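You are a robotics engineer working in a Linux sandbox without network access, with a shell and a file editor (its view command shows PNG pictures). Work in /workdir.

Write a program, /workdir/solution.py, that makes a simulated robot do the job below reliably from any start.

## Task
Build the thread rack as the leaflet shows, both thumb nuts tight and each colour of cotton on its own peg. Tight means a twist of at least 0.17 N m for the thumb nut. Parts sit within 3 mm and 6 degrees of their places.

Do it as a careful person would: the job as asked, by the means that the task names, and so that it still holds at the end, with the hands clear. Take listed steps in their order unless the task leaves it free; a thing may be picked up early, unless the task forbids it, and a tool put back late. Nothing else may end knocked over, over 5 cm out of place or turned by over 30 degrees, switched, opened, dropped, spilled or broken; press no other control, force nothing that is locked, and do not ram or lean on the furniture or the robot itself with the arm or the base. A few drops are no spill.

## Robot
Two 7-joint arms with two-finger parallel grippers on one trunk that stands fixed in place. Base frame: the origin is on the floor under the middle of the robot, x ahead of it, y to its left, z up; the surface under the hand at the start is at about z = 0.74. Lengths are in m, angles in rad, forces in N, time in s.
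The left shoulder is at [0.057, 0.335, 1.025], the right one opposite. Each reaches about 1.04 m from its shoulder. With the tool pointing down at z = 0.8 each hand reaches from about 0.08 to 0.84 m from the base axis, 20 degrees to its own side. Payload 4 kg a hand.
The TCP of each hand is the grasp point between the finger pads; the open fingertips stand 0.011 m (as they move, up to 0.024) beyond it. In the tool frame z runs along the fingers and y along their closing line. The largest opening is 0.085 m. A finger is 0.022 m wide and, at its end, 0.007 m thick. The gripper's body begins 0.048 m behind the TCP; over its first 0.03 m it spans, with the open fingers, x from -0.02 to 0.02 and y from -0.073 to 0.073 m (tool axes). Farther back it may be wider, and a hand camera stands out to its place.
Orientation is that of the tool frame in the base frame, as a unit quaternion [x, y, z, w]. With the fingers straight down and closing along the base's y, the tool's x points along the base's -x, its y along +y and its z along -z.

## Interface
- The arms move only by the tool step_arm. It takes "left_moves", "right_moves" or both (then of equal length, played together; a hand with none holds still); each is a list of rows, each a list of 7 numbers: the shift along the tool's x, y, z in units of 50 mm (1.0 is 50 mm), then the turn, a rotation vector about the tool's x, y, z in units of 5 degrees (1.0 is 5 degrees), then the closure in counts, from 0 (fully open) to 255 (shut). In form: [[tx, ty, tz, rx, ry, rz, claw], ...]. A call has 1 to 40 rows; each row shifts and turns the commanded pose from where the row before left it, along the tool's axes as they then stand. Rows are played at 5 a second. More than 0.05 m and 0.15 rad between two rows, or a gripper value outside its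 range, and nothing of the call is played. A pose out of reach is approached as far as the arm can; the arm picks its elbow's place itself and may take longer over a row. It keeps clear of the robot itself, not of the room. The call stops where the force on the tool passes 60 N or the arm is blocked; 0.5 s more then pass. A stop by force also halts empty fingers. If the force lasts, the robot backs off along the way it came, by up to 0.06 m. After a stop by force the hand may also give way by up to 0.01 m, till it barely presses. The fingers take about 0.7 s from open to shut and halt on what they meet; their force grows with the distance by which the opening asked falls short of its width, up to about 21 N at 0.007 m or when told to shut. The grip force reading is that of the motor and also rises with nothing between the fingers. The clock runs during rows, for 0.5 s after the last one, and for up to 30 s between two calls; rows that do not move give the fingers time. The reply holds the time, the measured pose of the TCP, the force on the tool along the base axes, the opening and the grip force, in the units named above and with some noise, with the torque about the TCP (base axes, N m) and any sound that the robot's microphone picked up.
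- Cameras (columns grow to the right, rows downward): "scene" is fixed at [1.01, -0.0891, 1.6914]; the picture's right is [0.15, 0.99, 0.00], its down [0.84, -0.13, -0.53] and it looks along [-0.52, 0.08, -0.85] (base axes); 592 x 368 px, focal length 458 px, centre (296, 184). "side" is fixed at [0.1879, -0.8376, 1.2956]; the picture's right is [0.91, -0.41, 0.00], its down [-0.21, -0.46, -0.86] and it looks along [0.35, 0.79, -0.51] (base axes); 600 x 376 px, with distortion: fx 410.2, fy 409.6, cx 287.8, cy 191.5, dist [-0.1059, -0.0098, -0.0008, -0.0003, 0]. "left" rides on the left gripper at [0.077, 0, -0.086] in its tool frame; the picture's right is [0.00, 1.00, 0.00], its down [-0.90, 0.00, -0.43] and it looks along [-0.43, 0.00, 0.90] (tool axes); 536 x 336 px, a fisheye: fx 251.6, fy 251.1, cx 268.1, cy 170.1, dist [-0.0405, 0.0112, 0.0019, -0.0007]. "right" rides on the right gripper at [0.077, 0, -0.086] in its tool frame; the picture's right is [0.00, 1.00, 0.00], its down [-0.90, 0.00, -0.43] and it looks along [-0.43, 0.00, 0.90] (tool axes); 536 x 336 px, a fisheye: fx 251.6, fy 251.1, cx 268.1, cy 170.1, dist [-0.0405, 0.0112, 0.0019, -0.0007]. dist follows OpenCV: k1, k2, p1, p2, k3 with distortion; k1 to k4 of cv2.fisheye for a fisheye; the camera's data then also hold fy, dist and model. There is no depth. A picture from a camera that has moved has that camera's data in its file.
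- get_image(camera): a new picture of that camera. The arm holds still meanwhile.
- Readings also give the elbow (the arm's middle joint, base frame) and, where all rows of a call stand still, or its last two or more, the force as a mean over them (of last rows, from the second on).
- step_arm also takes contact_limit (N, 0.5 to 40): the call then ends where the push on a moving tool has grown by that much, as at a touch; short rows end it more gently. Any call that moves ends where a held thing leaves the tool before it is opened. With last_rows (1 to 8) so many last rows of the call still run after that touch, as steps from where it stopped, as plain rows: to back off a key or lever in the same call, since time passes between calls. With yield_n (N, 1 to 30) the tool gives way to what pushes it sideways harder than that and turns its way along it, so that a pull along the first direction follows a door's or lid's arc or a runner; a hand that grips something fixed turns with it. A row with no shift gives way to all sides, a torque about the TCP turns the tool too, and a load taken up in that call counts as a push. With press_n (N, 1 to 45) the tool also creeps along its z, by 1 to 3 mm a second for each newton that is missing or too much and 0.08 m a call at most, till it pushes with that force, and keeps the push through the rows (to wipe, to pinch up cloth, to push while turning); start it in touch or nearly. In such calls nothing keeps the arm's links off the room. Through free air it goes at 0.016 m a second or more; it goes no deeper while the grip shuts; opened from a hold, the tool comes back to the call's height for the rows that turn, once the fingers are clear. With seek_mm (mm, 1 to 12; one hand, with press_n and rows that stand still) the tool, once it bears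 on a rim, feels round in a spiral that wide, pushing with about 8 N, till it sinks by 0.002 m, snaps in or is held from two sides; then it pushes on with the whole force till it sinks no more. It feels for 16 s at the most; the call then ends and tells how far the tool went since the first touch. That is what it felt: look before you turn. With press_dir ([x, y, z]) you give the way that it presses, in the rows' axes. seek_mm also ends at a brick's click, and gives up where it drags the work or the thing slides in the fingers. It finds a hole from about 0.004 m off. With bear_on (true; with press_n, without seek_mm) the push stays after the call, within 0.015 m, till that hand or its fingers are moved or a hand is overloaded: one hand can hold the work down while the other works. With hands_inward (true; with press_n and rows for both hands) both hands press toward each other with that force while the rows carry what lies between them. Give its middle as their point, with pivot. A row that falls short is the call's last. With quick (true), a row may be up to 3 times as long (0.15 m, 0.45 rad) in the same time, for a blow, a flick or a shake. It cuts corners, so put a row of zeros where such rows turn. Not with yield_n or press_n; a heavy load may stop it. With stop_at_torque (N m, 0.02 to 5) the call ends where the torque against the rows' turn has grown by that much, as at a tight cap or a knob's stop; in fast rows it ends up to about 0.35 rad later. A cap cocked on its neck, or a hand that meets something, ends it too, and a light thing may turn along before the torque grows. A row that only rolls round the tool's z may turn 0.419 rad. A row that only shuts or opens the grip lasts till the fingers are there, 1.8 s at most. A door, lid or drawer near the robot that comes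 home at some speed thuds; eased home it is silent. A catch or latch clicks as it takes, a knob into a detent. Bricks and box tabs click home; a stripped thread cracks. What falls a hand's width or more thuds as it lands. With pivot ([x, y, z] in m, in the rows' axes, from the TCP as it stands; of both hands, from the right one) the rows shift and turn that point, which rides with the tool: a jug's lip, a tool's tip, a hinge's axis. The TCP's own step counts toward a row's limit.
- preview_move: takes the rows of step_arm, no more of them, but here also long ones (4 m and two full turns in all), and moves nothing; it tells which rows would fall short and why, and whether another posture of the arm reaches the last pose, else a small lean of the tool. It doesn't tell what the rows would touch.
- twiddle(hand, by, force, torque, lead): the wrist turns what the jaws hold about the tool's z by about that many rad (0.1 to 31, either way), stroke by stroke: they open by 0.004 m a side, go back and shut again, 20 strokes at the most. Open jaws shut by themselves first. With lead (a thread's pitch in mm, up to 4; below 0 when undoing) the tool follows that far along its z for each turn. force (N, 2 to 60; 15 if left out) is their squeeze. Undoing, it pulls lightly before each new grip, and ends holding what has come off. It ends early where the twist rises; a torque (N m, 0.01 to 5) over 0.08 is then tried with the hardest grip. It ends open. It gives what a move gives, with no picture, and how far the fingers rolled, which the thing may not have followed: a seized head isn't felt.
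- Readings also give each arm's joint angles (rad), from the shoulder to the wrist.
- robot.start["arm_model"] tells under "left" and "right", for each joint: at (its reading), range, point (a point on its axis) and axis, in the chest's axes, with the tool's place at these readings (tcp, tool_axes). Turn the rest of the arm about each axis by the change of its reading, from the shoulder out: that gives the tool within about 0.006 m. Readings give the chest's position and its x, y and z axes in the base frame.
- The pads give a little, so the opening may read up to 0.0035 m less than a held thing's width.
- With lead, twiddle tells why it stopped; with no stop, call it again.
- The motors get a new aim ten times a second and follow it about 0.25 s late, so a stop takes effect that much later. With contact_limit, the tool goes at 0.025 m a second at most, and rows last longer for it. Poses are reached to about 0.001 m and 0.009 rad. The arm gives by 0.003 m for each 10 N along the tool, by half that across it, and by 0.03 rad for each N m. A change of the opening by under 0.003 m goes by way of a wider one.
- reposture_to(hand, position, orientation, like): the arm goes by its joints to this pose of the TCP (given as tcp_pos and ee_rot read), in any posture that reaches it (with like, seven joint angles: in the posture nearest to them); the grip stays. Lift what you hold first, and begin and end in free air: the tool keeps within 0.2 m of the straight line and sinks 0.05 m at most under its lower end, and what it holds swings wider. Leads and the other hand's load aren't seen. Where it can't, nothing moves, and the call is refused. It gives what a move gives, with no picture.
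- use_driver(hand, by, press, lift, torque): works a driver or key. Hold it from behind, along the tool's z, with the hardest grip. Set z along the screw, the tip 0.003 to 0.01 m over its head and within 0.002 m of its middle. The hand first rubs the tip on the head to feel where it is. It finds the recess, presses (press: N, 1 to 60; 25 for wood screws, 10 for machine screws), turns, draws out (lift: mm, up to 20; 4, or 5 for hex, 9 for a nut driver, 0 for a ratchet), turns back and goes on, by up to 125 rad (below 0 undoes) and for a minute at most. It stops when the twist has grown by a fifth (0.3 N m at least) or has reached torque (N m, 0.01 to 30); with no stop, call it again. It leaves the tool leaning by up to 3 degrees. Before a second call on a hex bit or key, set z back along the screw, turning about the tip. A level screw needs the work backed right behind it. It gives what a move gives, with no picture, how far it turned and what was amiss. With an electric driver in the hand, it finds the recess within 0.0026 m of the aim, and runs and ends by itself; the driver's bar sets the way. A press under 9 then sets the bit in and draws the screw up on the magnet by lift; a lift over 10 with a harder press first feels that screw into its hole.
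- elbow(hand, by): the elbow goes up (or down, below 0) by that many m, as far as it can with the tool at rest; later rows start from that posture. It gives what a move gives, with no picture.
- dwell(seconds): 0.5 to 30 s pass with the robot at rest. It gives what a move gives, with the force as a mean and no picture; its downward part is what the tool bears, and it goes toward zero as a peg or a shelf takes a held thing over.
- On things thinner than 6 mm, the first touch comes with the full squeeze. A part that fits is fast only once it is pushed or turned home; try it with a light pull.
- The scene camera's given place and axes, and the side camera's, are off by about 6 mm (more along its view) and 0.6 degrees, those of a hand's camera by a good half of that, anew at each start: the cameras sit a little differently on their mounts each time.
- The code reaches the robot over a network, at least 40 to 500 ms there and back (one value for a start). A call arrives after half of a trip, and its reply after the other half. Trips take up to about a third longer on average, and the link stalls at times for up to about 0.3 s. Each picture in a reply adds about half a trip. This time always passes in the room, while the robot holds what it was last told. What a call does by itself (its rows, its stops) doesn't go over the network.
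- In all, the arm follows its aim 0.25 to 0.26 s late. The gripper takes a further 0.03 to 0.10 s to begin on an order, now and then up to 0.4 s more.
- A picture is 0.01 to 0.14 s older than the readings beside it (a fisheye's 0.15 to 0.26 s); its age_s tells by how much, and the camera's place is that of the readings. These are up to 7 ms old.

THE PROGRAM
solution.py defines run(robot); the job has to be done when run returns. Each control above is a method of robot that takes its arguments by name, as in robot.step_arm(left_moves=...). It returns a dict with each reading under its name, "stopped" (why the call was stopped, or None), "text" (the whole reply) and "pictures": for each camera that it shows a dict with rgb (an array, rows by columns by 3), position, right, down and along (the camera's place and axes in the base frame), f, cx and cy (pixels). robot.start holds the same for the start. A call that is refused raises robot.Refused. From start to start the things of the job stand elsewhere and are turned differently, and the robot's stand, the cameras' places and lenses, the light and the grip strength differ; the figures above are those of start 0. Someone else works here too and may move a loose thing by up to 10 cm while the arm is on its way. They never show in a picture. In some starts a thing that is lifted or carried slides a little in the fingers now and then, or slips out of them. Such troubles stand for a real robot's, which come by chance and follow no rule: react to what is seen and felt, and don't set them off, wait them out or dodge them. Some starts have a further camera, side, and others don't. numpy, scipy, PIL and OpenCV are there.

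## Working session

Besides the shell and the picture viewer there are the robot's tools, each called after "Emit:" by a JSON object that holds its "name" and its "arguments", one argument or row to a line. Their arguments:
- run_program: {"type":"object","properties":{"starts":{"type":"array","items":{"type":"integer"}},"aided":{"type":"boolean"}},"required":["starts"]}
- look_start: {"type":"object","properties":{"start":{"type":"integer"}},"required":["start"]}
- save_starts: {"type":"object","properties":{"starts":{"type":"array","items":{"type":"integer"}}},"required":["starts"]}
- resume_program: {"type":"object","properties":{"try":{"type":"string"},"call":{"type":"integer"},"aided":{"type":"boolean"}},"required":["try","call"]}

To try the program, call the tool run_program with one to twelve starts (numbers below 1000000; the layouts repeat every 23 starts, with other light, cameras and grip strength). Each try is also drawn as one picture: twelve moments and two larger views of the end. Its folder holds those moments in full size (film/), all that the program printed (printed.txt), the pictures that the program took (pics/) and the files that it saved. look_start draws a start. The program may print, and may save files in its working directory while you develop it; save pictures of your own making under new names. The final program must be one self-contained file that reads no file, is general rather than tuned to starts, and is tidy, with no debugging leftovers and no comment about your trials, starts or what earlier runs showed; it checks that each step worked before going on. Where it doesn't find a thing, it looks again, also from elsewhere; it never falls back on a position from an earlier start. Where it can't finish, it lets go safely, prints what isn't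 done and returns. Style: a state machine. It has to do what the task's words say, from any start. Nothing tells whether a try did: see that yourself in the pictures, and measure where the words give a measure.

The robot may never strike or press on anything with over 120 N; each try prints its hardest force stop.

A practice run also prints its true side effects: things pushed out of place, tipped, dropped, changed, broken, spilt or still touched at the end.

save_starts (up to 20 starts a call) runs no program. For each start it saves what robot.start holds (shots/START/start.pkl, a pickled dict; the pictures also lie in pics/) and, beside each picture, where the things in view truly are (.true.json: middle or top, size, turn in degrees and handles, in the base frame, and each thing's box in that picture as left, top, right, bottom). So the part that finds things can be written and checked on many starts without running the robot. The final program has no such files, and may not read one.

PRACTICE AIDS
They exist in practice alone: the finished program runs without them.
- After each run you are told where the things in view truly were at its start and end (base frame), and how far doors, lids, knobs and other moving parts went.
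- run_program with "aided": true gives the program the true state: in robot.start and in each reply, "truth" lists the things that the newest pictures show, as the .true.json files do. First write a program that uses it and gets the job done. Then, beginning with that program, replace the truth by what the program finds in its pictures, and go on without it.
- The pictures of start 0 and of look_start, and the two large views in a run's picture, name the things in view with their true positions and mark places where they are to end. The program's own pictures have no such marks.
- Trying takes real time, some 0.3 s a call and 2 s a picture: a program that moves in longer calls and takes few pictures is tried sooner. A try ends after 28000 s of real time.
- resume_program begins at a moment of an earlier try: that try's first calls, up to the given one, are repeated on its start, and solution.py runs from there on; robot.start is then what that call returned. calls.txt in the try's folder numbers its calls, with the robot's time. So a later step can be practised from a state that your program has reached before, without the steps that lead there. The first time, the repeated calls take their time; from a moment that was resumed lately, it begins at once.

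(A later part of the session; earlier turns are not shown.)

```bash
cd /workdir; cat src/30_vision.py | sed -n 60,202p; grep -n "def raster" -A12 src/*.py; grep -n "def spread_out" -A12 src/*.py
```

```text
        height, width = self.rgb.shape[:2]
        return ((np.linalg.norm(pixels - self.centre, axis=-1) < width / 2 - 4 - margin)
                & (pixels[..., 1] > margin) & (pixels[..., 1] < height - 1 - margin))

    def shows(self, points, hiders=None):
        eye = self.pose[:3, 3]
        local, own_eye = apply(inverse(self.tool), points), self.camera.mount[:3, 3]
        shown = self.frames(self.project(points)) & ~self.fingers.hide(own_eye, local, 1 * MM)
        shown &= ~self.load.hide(own_eye, local, 1.5 * MM)
        return shown if hiders is None else shown & ~hiders.hide(eye, points)


# ---------------------------------------------------------------- fitting a model to edges

PEAKS = 4


class Trace:
    """The edges that one picture shows near the outline of one thing."""

    def __init__(self, view, thing, hiders, reach):
        self.view, self.thing = view, thing
        pose = view.pose
        eye = pose[:3, 3]
        points, directions = thing.shape.outline(apply(inverse(thing.pose), eye))
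        points, directions = apply(thing.pose, points), directions @ thing.pose[:3, :3].T
        sideways = np.cross(unit(points - eye), directions)
        keep = view.shows(points, hiders) & (np.linalg.norm(sideways, axis=1) > 0.3)
        points, directions, sideways = points[keep], directions[keep], unit(sideways[keep])
        self.points, self.count = points, len(points)
        if not self.count:
            return
        self.pixels = view.project(points)
        tangent = unit(view.project(points + 1e-5 * directions) - self.pixels)
        self.normal = tangent[:, ::-1] * [-1, 1]
        rate = np.sum((view.project(points + 1e-5 * sideways) - self.pixels) * self.normal, axis=1) / 1e-5
        self.pull = rate[:, None] * sideways
        self.find_peaks(tangent, reach)

    def by_thing(self, centre):
        """How far each point moves in the picture as the thing shifts, or turns about the centre."""
        return np.c_[self.pull, np.cross(self.points - centre, self.pull)]

    def by_camera(self):
        pose = self.view.pose
        return -self.by_thing(pose[:3, 3]) @ np.kron(np.eye(2), pose[:3, :3])

    def find_peaks(self, tangent, reach):
        """The strongest steps of colour across each point of the outline, to a part of a pixel."""
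        offsets = np.arange(-reach - 2, reach + 2.1, 0.5)
        line = self.pixels[:, None] + offsets[:, None] * self.normal[:, None]
        lanes = [self.view.sample(line + lane * tangent[:, None]).astype(np.float32) for lane in (-1, 0, 1)]
        profile = sum(lanes) / 3
        step = np.linalg.norm(ndimage.gaussian_filter1d(profile, 1.3, axis=1, order=1), axis=2) * 2
        slant = np.linalg.norm(ndimage.gaussian_filter1d(lanes[2] - lanes[0], 1.3, axis=1), axis=2) / 2
        level = ndimage.uniform_filter1d(profile.mean(axis=2), 7, axis=1) + 25
        before, here, after = step[:, 2:-4], step[:, 3:-3], step[:, 4:-2]
        contrast = np.maximum(here - slant[:, 3:-3], 0) / level[:, 3:-3] * ((here > before) & (here >= after))
        exact = offsets[3:-3] + 0.25 * (before - after) / np.minimum(before - 2 * here + after, -1e-6)
        best = np.argsort(-contrast, axis=1)[:, :PEAKS]
        contrast = np.take_along_axis(contrast, best, axis=1)
        self.offsets = np.clip(np.take_along_axis(exact, best, axis=1), -reach - 2, reach + 2)
        self.strength = contrast ** 2 / (contrast ** 2 + 0.05 ** 2)


def hiders_of(thing, others):
    return Solids([solid for other in others if other is not thing
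                   and np.linalg.norm(other.centre - thing.centre) < other.shape.size + thing.shape.size + 0.15
                   for solid in other.solids])


def traces_of(thing, views, others, reach):
    hiders = hiders_of(thing, others)
    traces = [Trace(view, thing, hiders, reach) for view in views]
    return [trace for trace in traces if trace.count >= 5]


def nudge(things, centre, change):
    """Moves things by a small shift and a small turn about the centre."""
    for thing in things:
        thing.pose = frame(centre + change[:3]) @ turn(change[3:]) @ frame(-centre) @ thing.pose


def descend(slopes, traces, prior, so_far, reach):
    """The change that draws the outlines on to the edges, which are weighed ever more sharply; and its score."""
    offsets, strength = np.vstack([trace.offsets for trace in traces]), np.vstack([trace.strength for trace in traces])
    change = np.zeros(slopes.shape[1])
    for blur in np.geomspace(reach / 2, max(reach / 5, 0.55), 10):
        belief = strength * np.exp(-0.5 * ((offsets - (slopes @ change)[:, None]) / blur) ** 2)
        belief /= (belief.sum(axis=1, keepdims=True) + 0.15) * max(blur, 1.0) ** 2
        change = np.linalg.solve(slopes.T @ (slopes * belief.sum(axis=1, keepdims=True)) + prior,
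                                 slopes.T @ np.sum(belief * offsets, axis=1) - prior @ so_far)
    support = strength * np.exp(-0.5 * ((offsets - (slopes @ change)[:, None]) / 0.8) ** 2)
    return change, float(support.max(axis=1).sum() / (len(support) + 10))


def leeway(millimetres, radians, pose=np.eye(4), centre=None):
    """A prior that allows such shifts along, and turns about, the pose's axes; for changes about the centre."""
    lever = np.zeros(3) if centre is None else pose[:3, 3] - centre
    to_own = np.kron(np.eye(2), pose[:3, :3].T) @ np.block([[np.eye(3), np.cross(np.eye(3), lever).T],
                                                            [np.zeros((3, 3)), np.eye(3)]])
    return to_own.T @ np.diag(1 / np.r_[np.array(millimetres) * MM, radians] ** 2) @ to_own


FREE = leeway((10, 10, 10), (0.3, 0.3, 0.3))
LEVEL = leeway((10, 10, 1e-3), (1e-5, 1e-5, 0.3))


def fit(thing, views, others=(), prior=FREE, reaches=(6, 3, 2), riders=()):
    """Fits the thing's pose, with what rides on it, to the pictures, and scores how well they bear it out."""
    so_far, thing.score, thing.seen = np.zeros(6), 0.0, 0
    for reach in reaches:
        traces = [trace for part in (thing, *riders) for trace in traces_of(part, views, others, reach)]
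        if not traces:
            break
        centre = thing.centre
        slopes = np.vstack([trace.by_thing(centre) for trace in traces])
        change, thing.score = descend(slopes, traces, prior, so_far, reach)
        nudge((thing, *riders), centre, change)
        so_far, thing.seen = so_far + change, len(slopes)
    return thing


def adjust(things, views, others=(), reaches=(3, 2, 2)):
    """Fits the things' poses and the cameras' mounts together."""
    cameras = list({id(view.camera): view.camera for view in views}.values())
    size = 6 * (len(things) + len(cameras))
    prior = block_diag(*[LEVEL if thing.shape in (BASE, BOARD) else FREE for thing in things], *[FREE] * len(cameras))
    for reach in reaches:
        traces = [trace for thing in things for trace in traces_of(thing, views, others, reach)]
        slopes = np.zeros((sum(trace.count for trace in traces), size))
        row = 0
        for trace in traces:
            own, lens = things.index(trace.thing), len(things) + cameras.index(trace.view.camera)
            slopes[row:row + trace.count, 6 * own:6 * own + 6] = trace.by_thing(trace.thing.centre)
            slopes[row:row + trace.count, 6 * lens:6 * lens + 6] = trace.by_camera()
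            row += trace.count
        change = descend(slopes, traces, prior, np.zeros(size), reach)[0].reshape(-1, 6)
        for thing, part in zip(things, change):
            nudge([thing], thing.centre, part)
        for camera, part in zip(cameras, change[len(things):]):
            camera.mount = camera.mount @ frame(part[:3]) @ turn(part[3:])

src/34_finding.py:49:def raster(area, spacing):
src/34_finding.py-50-    """Points that cover the area, row by row to and fro."""
src/34_finding.py-51-    xs, ys = (np.linspace(-half, half, 2 + int(2 * half / spacing)) for half in area.half[:2])
src/34_finding.py-52-    return apply(area.pose, [(x, y, 0) for row, x in enumerate(xs) for y in (ys[::-1] if row % 2 else ys)])
src/34_finding.py-53-
src/34_finding.py-54-
src/34_finding.py-55-def views_on(point, views, count):
src/34_finding.py-56-    """The views that show the point best."""
src/34_finding.py-57-    def remoteness(view):
src/34_finding.py-58-        pixel = view.project(point)
src/34_finding.py-59-        if not view.frames(pixel, 12) or not view.free[int(pixel[1]), int(pixel[0])]:
src/34_finding.py-60-            return np.inf
src/34_finding.py-61-        return np.linalg.norm(view.pose[:3, 3] - point)
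src/32_search.py:92:def spread_out(points, count, spacing):
src/32_search.py-93-    """Indices of up to so many points that lie well apart."""
src/32_search.py-94-    chosen, distance = [], np.full(len(points), np.inf)
src/32_search.py-95-    while len(chosen) < count and distance.max() > spacing:
src/32_search.py-96-        chosen.append(np.argmax(distance))
src/32_search.py-97-        distance = np.minimum(distance, np.linalg.norm(points - points[chosen[-1]], axis=1))
src/32_search.py-98-    return np.array(chosen)
src/32_search.py-99-
```

```bash
cd /workdir; ls; ls src dev | head -100; wc -l src/*
```

```text
build.py
dev
mont.py
pics
runs
shots
solution.py
src
start0
truth.py
up.py
v
dev:
a1.py
a2.py
a3.py
a4.py
a5.py
a6.py
a7.py
b1.py
b10.py
b11.py
b2.py
b3.py
b4.py
b5.py
b6.py
b7.py
b8.py
b9.py
base0.py
c1.py
c2.py
c3.py
c4.py
c5.py
cache
calib_test.py
cam.py
cl.py
common_t.py
dry.py
e1.py
e2.py
e20.py
e21.py
e22.py
e23.py
e3.py
e4.py
e5.py
e6.py
e7.py
ed.py
fake.py
fe.py
fn.py
fs.py
lint.py
logs.py
logwrap.py
o1.txt
o2.txt
pl.py
q1.py
q10.py
q11.py
q12.py
q13.py
q14.py
q15.py
q16.py
q2.py
q3.py
q4.py
q5.py
q6.py
q7.py
q8.py
q9.py
r1.py
r2.py
r3.py
r4.py
r5.py
r6.py
rect.py
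rp.py
rt.py
rv.py
s0.pkl
sm.py
snd.py
sol.py
t1.py
t2.py
t3.py
t4.py
t5.py
t6.py
t7.py
t8.py
tr.py
vt.py

src:
00_head.py
01_dbg.py
10_solids.py
20_parts.py
30_vision.py
   120 src/00_head.py
     7 src/01_dbg.py
   139 src/10_solids.py
   165 src/20_parts.py
   202 src/30_vision.py
    99 src/32_search.py
    69 src/33_colours.py
   178 src/34_finding.py
   207 src/40_arm.py
   267 src/50_motion.py
   269 src/60_grasps.py
    74 src/65_steps.py
   421 src/70_handling.py
   363 src/80_job.py
  2580 total
```

```bash
cd /workdir; cat src/00_head* src/01_dbg* src/10_solids* src/20_parts*
```

```text
"""Builds the thread rack of the leaflet with two arms.

The hand cameras are calibrated on the holes of the kit, every part is found by fitting its
model to the edges in the pictures, and every grasp is chosen for reach and clearance.
A state machine (class Job) takes the leaflet's steps in order and checks each one.
"""
import functools
import itertools
from dataclasses import dataclass

import cv2
import numpy as np
from scipy import ndimage
from scipy.linalg import block_diag
from scipy.optimize import least_squares, linear_sum_assignment
from scipy.spatial import Delaunay
from scipy.spatial.transform import Rotation

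cv2.setNumThreads(1)

MM = 0.001
X, Y, Z = np.eye(3)


class Trouble(Exception):
    """A step did not work out; the state machine decides how to go on."""


class Blocked(Trouble):
    """A hand cannot get where it should; nothing has been touched."""


class Missing(Trouble):
    """No part that could serve is known."""


# ---------------------------------------------------------------- geometry

def unit(v):
    v = np.asarray(v, float)
    return v / np.maximum(np.linalg.norm(v, axis=-1, keepdims=True), 1e-12)


def frame(origin=(0, 0, 0), axes=None):
    pose = np.eye(4)
    pose[:3, 3] = origin
    if axes is not None:
        pose[:3, :3] = axes
    return pose


def turn(vector):
    return frame(axes=cv2.Rodrigues(np.asarray(vector, float))[0])


def frame_zx(origin, z, x):
    """The pose with this z axis whose x axis is nearest to x."""
    z = unit(z)
    y = unit(np.cross(z, x))
    return frame(origin, np.column_stack([np.cross(y, z), y, z]))


def level_frame(origin, yaw):
    return frame(origin) @ turn(yaw * Z)


def inverse(pose):
    return frame(-pose[:3, :3].T @ pose[:3, 3], pose[:3, :3].T)


def apply(pose, points):
    return np.asarray(points) @ pose[:3, :3].T + pose[:3, 3]


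def shifted(pose, by):
    return frame(pose[:3, 3] + by, pose[:3, :3])


def rotation_vector(pose):
    return Rotation.from_matrix(pose[:3, :3]).as_rotvec()


def gap(a, b):
    """Distance and angle between two poses."""
    cosine = (np.trace(a[:3, :3].T @ b[:3, :3]) - 1) / 2
    return np.linalg.norm(a[:3, 3] - b[:3, 3]), np.arccos(np.clip(cosine, -1, 1))


def between(a, b, share):
    pose = a @ turn(share * rotation_vector(inverse(a) @ b))
    pose[:3, 3] = a[:3, 3] + share * (b[:3, 3] - a[:3, 3])
    return pose


def heading(angle):
    return np.array([np.cos(angle), np.sin(angle), 0.0])


def yaw_of(pose):
    return np.arctan2(pose[1, 0], pose[0, 0])


def tilt_of(pose):
    return np.arccos(np.clip(pose[2, 2], -1, 1))


def wrapped(angle):
    return (angle + np.pi) % (2 * np.pi) - np.pi


def across(direction):
    """Some unit vector at right angles to the direction."""
    return unit(np.cross(direction, X if abs(direction[0]) < 0.8 else Y))


def orientations(tilts, bearings, rolls):
    """Orientations whose z leans from straight down by the tilts."""
    return np.array([turn(tilt * heading(2 * np.pi * bearing / bearings)) @ turn(np.pi * Y)
                     @ turn(2 * np.pi * roll / rolls * Z)
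                     for tilt in tilts for bearing in range(bearings if tilt else 1) for roll in range(rolls)])
np.set_printoptions(precision=1, suppress=True, linewidth=250)  # DBG
CLOCK = [0, 0, 0]  # DBG
def note(*words):  # DBG
    print("%6.1f c%d p%d" % tuple(CLOCK), *[("%.2f" % w if isinstance(w, (float, np.floating)) else w) for w in words], file=open("notes.txt", "a"))  # DBG
def deviation(a, b, axes=np.eye(4), shape=None):  # DBG
    middle = np.zeros(3) if shape is None else shape.middle  # DBG
    return np.r_[(apply(b, middle) - apply(a, middle)) @ axes[:3, :3] / MM, np.degrees(rotation_vector(b @ inverse(a))) @ axes[:3, :3]]  # DBG

# ---------------------------------------------------------------- solids

@dataclass
class Solid:
    """A box, or a cylinder along its own z; a domed one shows no rim at its top."""
    pose: np.ndarray
    half: np.ndarray
    round: bool = False
    domed: bool = False

    def moved(self, pose):
        return Solid(pose @ self.pose, self.half, self.round)

    def corners(self):
        if self.round:
            ring = [heading(angle) for angle in np.arange(12) * np.pi / 6]
            return apply(self.pose, [(point + end * Z) * self.half for point in ring for end in (-1, 1)])
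        return apply(self.pose, np.array(list(itertools.product((-1, 1), repeat=3))) * self.half)

    def balls(self):
        """Balls (x, y, z, radius) that fill it, and its corners as balls of no size."""
        radius = self.half.min()
        spans = [np.linspace(radius - half, half - radius, 1 + int(np.ceil(1.2 * (half - radius) / radius - 0.05)))
                 for half in self.half]
        centres = apply(self.pose, list(itertools.product(*spans)))
        corners = self.corners()[:0 if self.round and radius < 4 * MM else None]
        return np.vstack([np.c_[centres, np.full(len(centres), radius)], np.c_[corners, np.zeros(len(corners))]])


def box(xs, ys, zs):
    """A box from its ranges in millimetres."""
    ranges = np.sort(np.array([xs, ys, zs], float), axis=1) * MM
    return Solid(frame(ranges.mean(axis=1)), (ranges[:, 1] - ranges[:, 0]) / 2)


def rod(x, y, zs, diameter, domed=False):
    """An upright cylinder, in millimetres."""
    radius = diameter / 2
    solid = box((x - radius, x + radius), (y - radius, y + radius), zs)
    return Solid(solid.pose, solid.half, True, domed)


def strut(start, end, width, thickness):
    """A link between two points (y, z), in millimetres."""
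    start, end = np.r_[0, start] * MM, np.r_[0, end] * MM
    half = np.array([width * MM, thickness * MM, np.linalg.norm(end - start) + thickness * MM]) / 2
    return Solid(frame_zx((start + end) / 2, end - start, X), half)


class Solids:
    """Many solids, for questions of distance and of sight."""

    def __init__(self, solids):
        self.axes = np.array([solid.pose[:3, :3] for solid in solids]).reshape(-1, 3, 3)
        self.centres = np.array([solid.pose[:3, 3] for solid in solids]).reshape(-1, 3)
        self.half = np.array([solid.half for solid in solids]).reshape(-1, 3)
        self.round = np.array([solid.round for solid in solids], bool)
        self.extent = np.einsum("nij,nj->ni", np.abs(self.axes), self.half)

    def distance(self, balls, within=0.04):
        """The gap between each ball (x, y, z, radius) and the nearest solid, up to a limit."""
        result = np.full(len(balls), within)
        low, high = balls[:, :3] - balls[:, 3:] - within, balls[:, :3] + balls[:, 3:] + within
        near = np.all((self.centres + self.extent > low.min(0)) & (self.centres - self.extent < high.max(0)), axis=1)
        order = np.argsort(low[:, 2])
        low, high = low[order].T.copy(), high[order].T.copy()
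        for index in np.flatnonzero(near):
            least, most = self.centres[index] - self.extent[index], self.centres[index] + self.extent[index]
            end = np.searchsorted(low[2], most[2])
            close = order[:end][(low[0, :end] < most[0]) & (high[0, :end] > least[0])
                                & (low[1, :end] < most[1]) & (high[1, :end] > least[1])]
            if not len(close):
                continue
            local = (balls[close, :3] - self.centres[index]) @ self.axes[index]
            beyond = np.abs(local) - self.half[index]
            if self.round[index]:
                beyond = np.c_[np.hypot(local[:, 0], local[:, 1]) - self.half[index, 0], beyond[:, 2]]
            signed = np.linalg.norm(np.maximum(beyond, 0), axis=1) + np.minimum(beyond.max(axis=1), 0)
            result[close] = np.minimum(result[close], signed - balls[close, 3])
        return result

    def hide(self, eye, points, grow=-0.15 * MM):
        """Which points cannot be seen from the eye."""
        rays, towards = unit(points - eye), self.centres - eye
        ranges = np.linalg.norm(points - eye, axis=1)
        along = rays @ towards.T
        size = np.linalg.norm(self.half, axis=1) + 2 * max(grow, 0)
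        ray, solid = np.nonzero((np.sum(towards ** 2, axis=1) - along ** 2 < size ** 2)
                                & (along - size < ranges[:, None]))
        start = np.einsum("ni,nij->nj", -towards, self.axes)[solid]
        step = np.einsum("ni,nij->nj", rays[ray], self.axes[solid]) + 1e-12
        half = self.half[solid] + grow
        first, second = (-half - start) / step, (half - start) / step
        enter, leave = np.minimum(first, second).max(axis=1), np.maximum(first, second).min(axis=1)
        flat = np.sum(step[:, :2] ** 2, axis=1)
        middle = -np.sum(start[:, :2] * step[:, :2], axis=1) / flat
        chord = middle ** 2 - (np.sum(start[:, :2] ** 2, axis=1) - half[:, 0] ** 2) / flat
        chord = np.where(self.round[solid], np.sign(chord) * np.sqrt(np.abs(chord)), np.inf)
        enter, leave = np.maximum(enter, middle - chord), np.minimum(leave, middle + chord)
        hidden = np.zeros(len(points), bool)
        hidden[ray[(enter < leave) & (leave > 0) & (enter < ranges[ray])]] = True
        return hidden


def as_balls(points):
    return np.c_[points, np.zeros(len(points))]


# ---------------------------------------------------------------- the hand

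def fingertip(opening):
    """How far the fingertips stand beyond the tool's point."""
    return np.sqrt(0.05715 ** 2 - (opening / 2 - 0.0049) ** 2) - 0.0324


def finger_solids(opening):
    half, tip = opening / 2 / MM, fingertip(opening) / MM
    knuckle = (58 + 0.1 * half, -64 - 0.55 * half)
    finger = [box((-11, 11), (half, half + 7.5), (tip - 38, tip)),
              box((-14, 14), (half, half + 14), (tip - 50, tip - 36)),
              strut((half + 8, tip - 47), (half + 24, tip - 51), 28, 14),
              strut((half + 24, tip - 51), knuckle, 24, 14),
              strut((half + 8, tip - 47), (13, -78), 39, 14)]
    return finger + [solid.moved(turn(np.pi * Z)) for solid in finger]


PALM = [box((-16, 16), (-40, 40), (-100, -58))]
HOUSING = [rod(0, 0, (-300, -95), 78), box((-56, -30), (-20, 20), (-120, -84)),
           box((65, 100), (-15, 15), (-114, -82)), box((35, 80), (-45, 45), (-170, -128))]


@functools.lru_cache(maxsize=None)
def hand_balls(millimetres):
    """Balls for the hand at this opening, with more to spare the farther they are from the fingertips."""
    balls = np.vstack([solid.balls() for solid in finger_solids(millimetres * MM) + PALM + HOUSING])
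    balls[:, 3] += np.clip(-0.06 * balls[:, 2], 0, 5 * MM)
    return balls


# ---------------------------------------------------------------- the kit

class Shape:
    """A kind of thing: its solids, the edges that it shows and the ways in which it can lie."""

    def __init__(self, name, solids, holes=(), spacing=6, turns=1, two_ended=False):
        self.name, self.solids, self.turns = name, solids, turns
        self.body = Solids(solids)
        self.corners = np.vstack([solid.corners() for solid in solids])
        self.middle = (self.corners.min(axis=0) + self.corners.max(axis=0)) / 2
        self.size = np.linalg.norm(self.corners - self.middle, axis=1).max()
        self.symmetries = [turn(2 * np.pi * index / turns * Z) for index in range(turns)]
        if two_ended:
            flip = frame(self.middle) @ turn(np.pi * X) @ frame(-self.middle)
            self.symmetries += [flip @ symmetry for symmetry in self.symmetries]
        self.symmetries = np.array(self.symmetries)
        edges, flanks = [], []
        for solid in solids:
            if solid.round:
                centre, (radius, _, half) = solid.pose[:3, 3], solid.half
                edges += [self.rim(centre + end * half * Z, radius) for end in ((-1,) if solid.domed else (-1, 1))]
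                flanks += [[*(centre + height * Z), radius, side] for height in self.spread(half, min(spacing, 4) * MM)
                           for side in (-1, 1) if height < half - solid.domed * radius]
            else:
                edges += self.box_edges(solid, spacing * MM)
        edges = np.vstack(edges)
        holes = [self.rim(np.array(hole[:3]) * MM, hole[3] / 2 * MM) for hole in holes]
        self.edges = np.vstack([edges[self.is_crease(edges)], *holes])
        self.flanks = np.array(flanks).reshape(-1, 5)

    def balls(self):
        return np.vstack([solid.balls() for solid in self.solids])

    def core(self):
        """Points spread through the inside."""
        low, high = self.corners.min(axis=0), self.corners.max(axis=0)
        points = np.array(list(itertools.product(*[middle + self.spread(half, max(half / 6, 4 * MM))
                                                   for middle, half in zip(self.middle, (high - low) / 2)])))
        return np.vstack([points[self.body.distance(as_balls(points)) < 0], self.body.centres])

    @staticmethod
    def spread(half, spacing):
        count = max(1, int(round(2 * half / spacing)))
        return (np.arange(count) + 0.5) / count * 2 * half - half

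    @staticmethod
    def rim(centre, radius):
        """Rows of point, direction and outward normal round a level circle."""
        count = 12 if radius < 5 * MM else 24
        outward = np.array([heading(angle) for angle in (np.arange(count) + 0.5) * 2 * np.pi / count])
        return np.c_[centre + radius * outward, np.cross(Z, outward), outward]

    def box_edges(self, solid, spacing):
        edges = []
        for along, first, second in ((X, Y, Z), (Y, Z, X), (Z, X, Y)):
            if along @ solid.half < 1.5 * MM:
                continue
            for one, other in itertools.product((-1, 1), repeat=2):
                corner = solid.pose[:3, 3] + (one * first + other * second) * solid.half
                edges.append([[*(corner + at * along), *along, *first]
                              for at in self.spread(along @ solid.half, spacing)])
        return edges

    def is_crease(self, edges):
        """True edges have one or three of the four quarters round them filled."""
        points, normal = edges[:, :3], edges[:, 6:]
        other = np.cross(edges[:, 3:6], normal)
        filled = sum(self.body.distance(as_balls(points + 0.1 * MM * (a * normal + b * other))) < 0
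                     for a, b in itertools.product((-1, 1), repeat=2))
        return filled % 2 == 1

    def outline(self, eye):
        """Points and directions of the edges and outlines that show from the eye, in own axes."""
        axis, radius, side = self.flanks[:, :3], self.flanks[:, 3:4], self.flanks[:, 4:]
        towards = (eye - axis) * [1, 1, 0]
        share = radius / np.maximum(np.linalg.norm(towards, axis=1, keepdims=True), 1e-9)
        sideways = side * np.sqrt(np.maximum(1 - share ** 2, 0)) * np.cross(Z, unit(towards))
        flanks = (axis + radius * (share * unit(towards) + sideways))[share[:, 0] < 0.5]
        points = np.vstack([self.edges[:, :3], flanks])
        directions = np.vstack([self.edges[:, 3:6], np.tile(Z, (len(flanks), 1))])
        shown = ~self.body.hide(eye, points)
        return points[shown], directions[shown]

    def resting(self, pose, level):
        """The pose moved up or down until the lowest point is at this level."""
        return shifted(pose, (level - apply(pose, self.corners)[:, 2].min()) * Z)


@dataclass(eq=False)
class Thing:
    shape: Shape
    pose: np.ndarray
    score: float = 0.0
    seen: int = 0
    colour: str = ""
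    placed: bool = False

    @property
    def centre(self):
        return apply(self.pose, self.shape.middle)

    @property
    def solids(self):
        return [solid.moved(self.pose) for solid in self.shape.solids]

    def __str__(self):
        return f"{self.colour} {self.shape.name}".strip()


TABLE, BOARD_HEIGHT = 0.74, 16 * MM
STEPS = ((-66, 30), (-14, 58), (38, 86))
KIT_SLOTS = (67.5, 124.5)
PEGS = (-66, -22, 22, 66)
SLOT_X, SLOT_FLOOR, SLOT_TOP = 100, 12, 22
STUD_Y, POST_TOP, STUD_TOP = 78, 160, 181
RAIL_TOP, PEG_TOP, DOWEL, BAR_TOP = 12, 38, 19, 10
NUT_HEAD = (6.5, 17.3)

BASE = Shape("base", [
    box((-120, 120), (-100, 100), (0, SLOT_FLOOR)), box((-94.5, 94.5), (-100, 100), (SLOT_FLOOR, SLOT_TOP)),
    *[box((s * 105.5, s * 120), (-100, 100), (SLOT_FLOOR, SLOT_TOP)) for s in (-1, 1)],
    *[box((s * 94.5, s * 105.5), (t * 90.5, t * 100), (SLOT_FLOOR, SLOT_TOP)) for s in (-1, 1) for t in (-1, 1)],
    box((-85, 85), (-60, 90), (SLOT_TOP, 26)), box((-35, 35), (-98, -84), (SLOT_TOP, 22.6))], spacing=9)
BOARD = Shape("board", [box((-150, 150), (-120, 120), (0, 16))], spacing=10, turns=2)
SLOTTED = Shape("slotted board", [
    box((-150, 150), (-120, 120), (0, 6)), *[box((-150, 150), (t * 90.5, t * 120), (6, 16)) for t in (-1, 1)],
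    *[box(span, (-90.5, 90.5), (6, 16)) for span in ((-150, 61.5), (73.5, 118.5), (130.5, 150))]], spacing=10)
PINS = Shape("board's pins", [rod(x, y, (16, 26), 5.6) for x in (6, 64, 122) for y in (-87, -29, 29, 87)])
SIDE = Shape("side", [
    *[box((-5, 5), span, (0, top)) for span, (_, top) in zip(((-90, -40), (-40, 12), (12, 66)), STEPS)],
    box((-5, 5), (66, 90), (0, POST_TOP)),
    *[rod(0, y, (top, top + DOWEL), 5.6, True) for y, top in STEPS], rod(0, STUD_Y, (POST_TOP, STUD_TOP), 5.7)])
RAIL = Shape("rail", [box((-110, 110), (-17, 17), (0, RAIL_TOP)),
                      *[rod(x, 0, (RAIL_TOP, PEG_TOP), 5.6, True) for x in PEGS]],
             holes=[(x, 0, z, 7) for x in (-SLOT_X, SLOT_X) for z in (0, RAIL_TOP)], spacing=7, turns=2)
BAR = Shape("tie bar", [box((-114, 114), (-11, 11), (0, BAR_TOP))],
            holes=[(x, 0, z, 7) for x in (-SLOT_X, SLOT_X) for z in (0, BAR_TOP)], turns=2, two_ended=True)
REEL = Shape("reel", [rod(0, 0, (0, 5), 26), rod(0, 0, (5, 35), 25.2), rod(0, 0, (35, 40), 26)],
             holes=[(0, 0, z, 7.2) for z in (0, 40)], turns=24, two_ended=True)
NUT = Shape("thumb nut", [rod(0, 0, (0, NUT_HEAD[0]), 15.6), rod(0, 0, NUT_HEAD, 26)], holes=[(0, 0, 0, 5.8)], turns=24)
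LEAFLET = Shape("leaflet", [box((-210, 210), (0, 297), (-1, 0))], spacing=12)


def lying(shape, ways, heights):
    """Poses from turns about x and y (degrees) and heights of the lowest point (millimetres)."""
    return [shape.resting(turn(np.radians(pitch) * Y) @ turn(np.radians(roll) * X), TABLE + height * MM)
            for roll, pitch in ways for height in heights]


UPRIGHT, ON_EDGE, UPSIDE_DOWN = [(0, 0)], [(90, 0)], [(180, 0)]
LEVELS = (0, 16, 26)
RESTS = {
    BASE: lying(BASE, UPRIGHT, [0]),
    BOARD: lying(BOARD, UPRIGHT, [0]),
    LEAFLET: lying(LEAFLET, [(60, 0)], [4]),
    SIDE: lying(SIDE, UPRIGHT, (6, 12, *LEVELS)) + lying(SIDE, [(0, 90), (0, -90)], (*LEVELS, 8)),
    RAIL: lying(RAIL, UPRIGHT, (16, 0)) + lying(RAIL, [(0, 6), (27, 0), (14, 0), (12, 5), (-12, 5), (42, 0)], [0])
    + lying(RAIL, UPRIGHT, [26]) + lying(RAIL, [(90, 0), (135, 0)], LEVELS),
    BAR: lying(BAR, UPRIGHT, (16, 0, 26)) + lying(BAR, [(0, 7), (30, 0), (0, 3), (90, 0)], (0, 16)),
    REEL: lying(REEL, UPRIGHT + ON_EDGE, LEVELS) + lying(REEL, [(55, 0), (72, 0), (30, 0)], (0, 16)),
    NUT: lying(NUT, UPRIGHT + UPSIDE_DOWN, LEVELS) + lying(NUT, [(135, 0), (45, 0), (90, 0)], (0, 16)),
}
```

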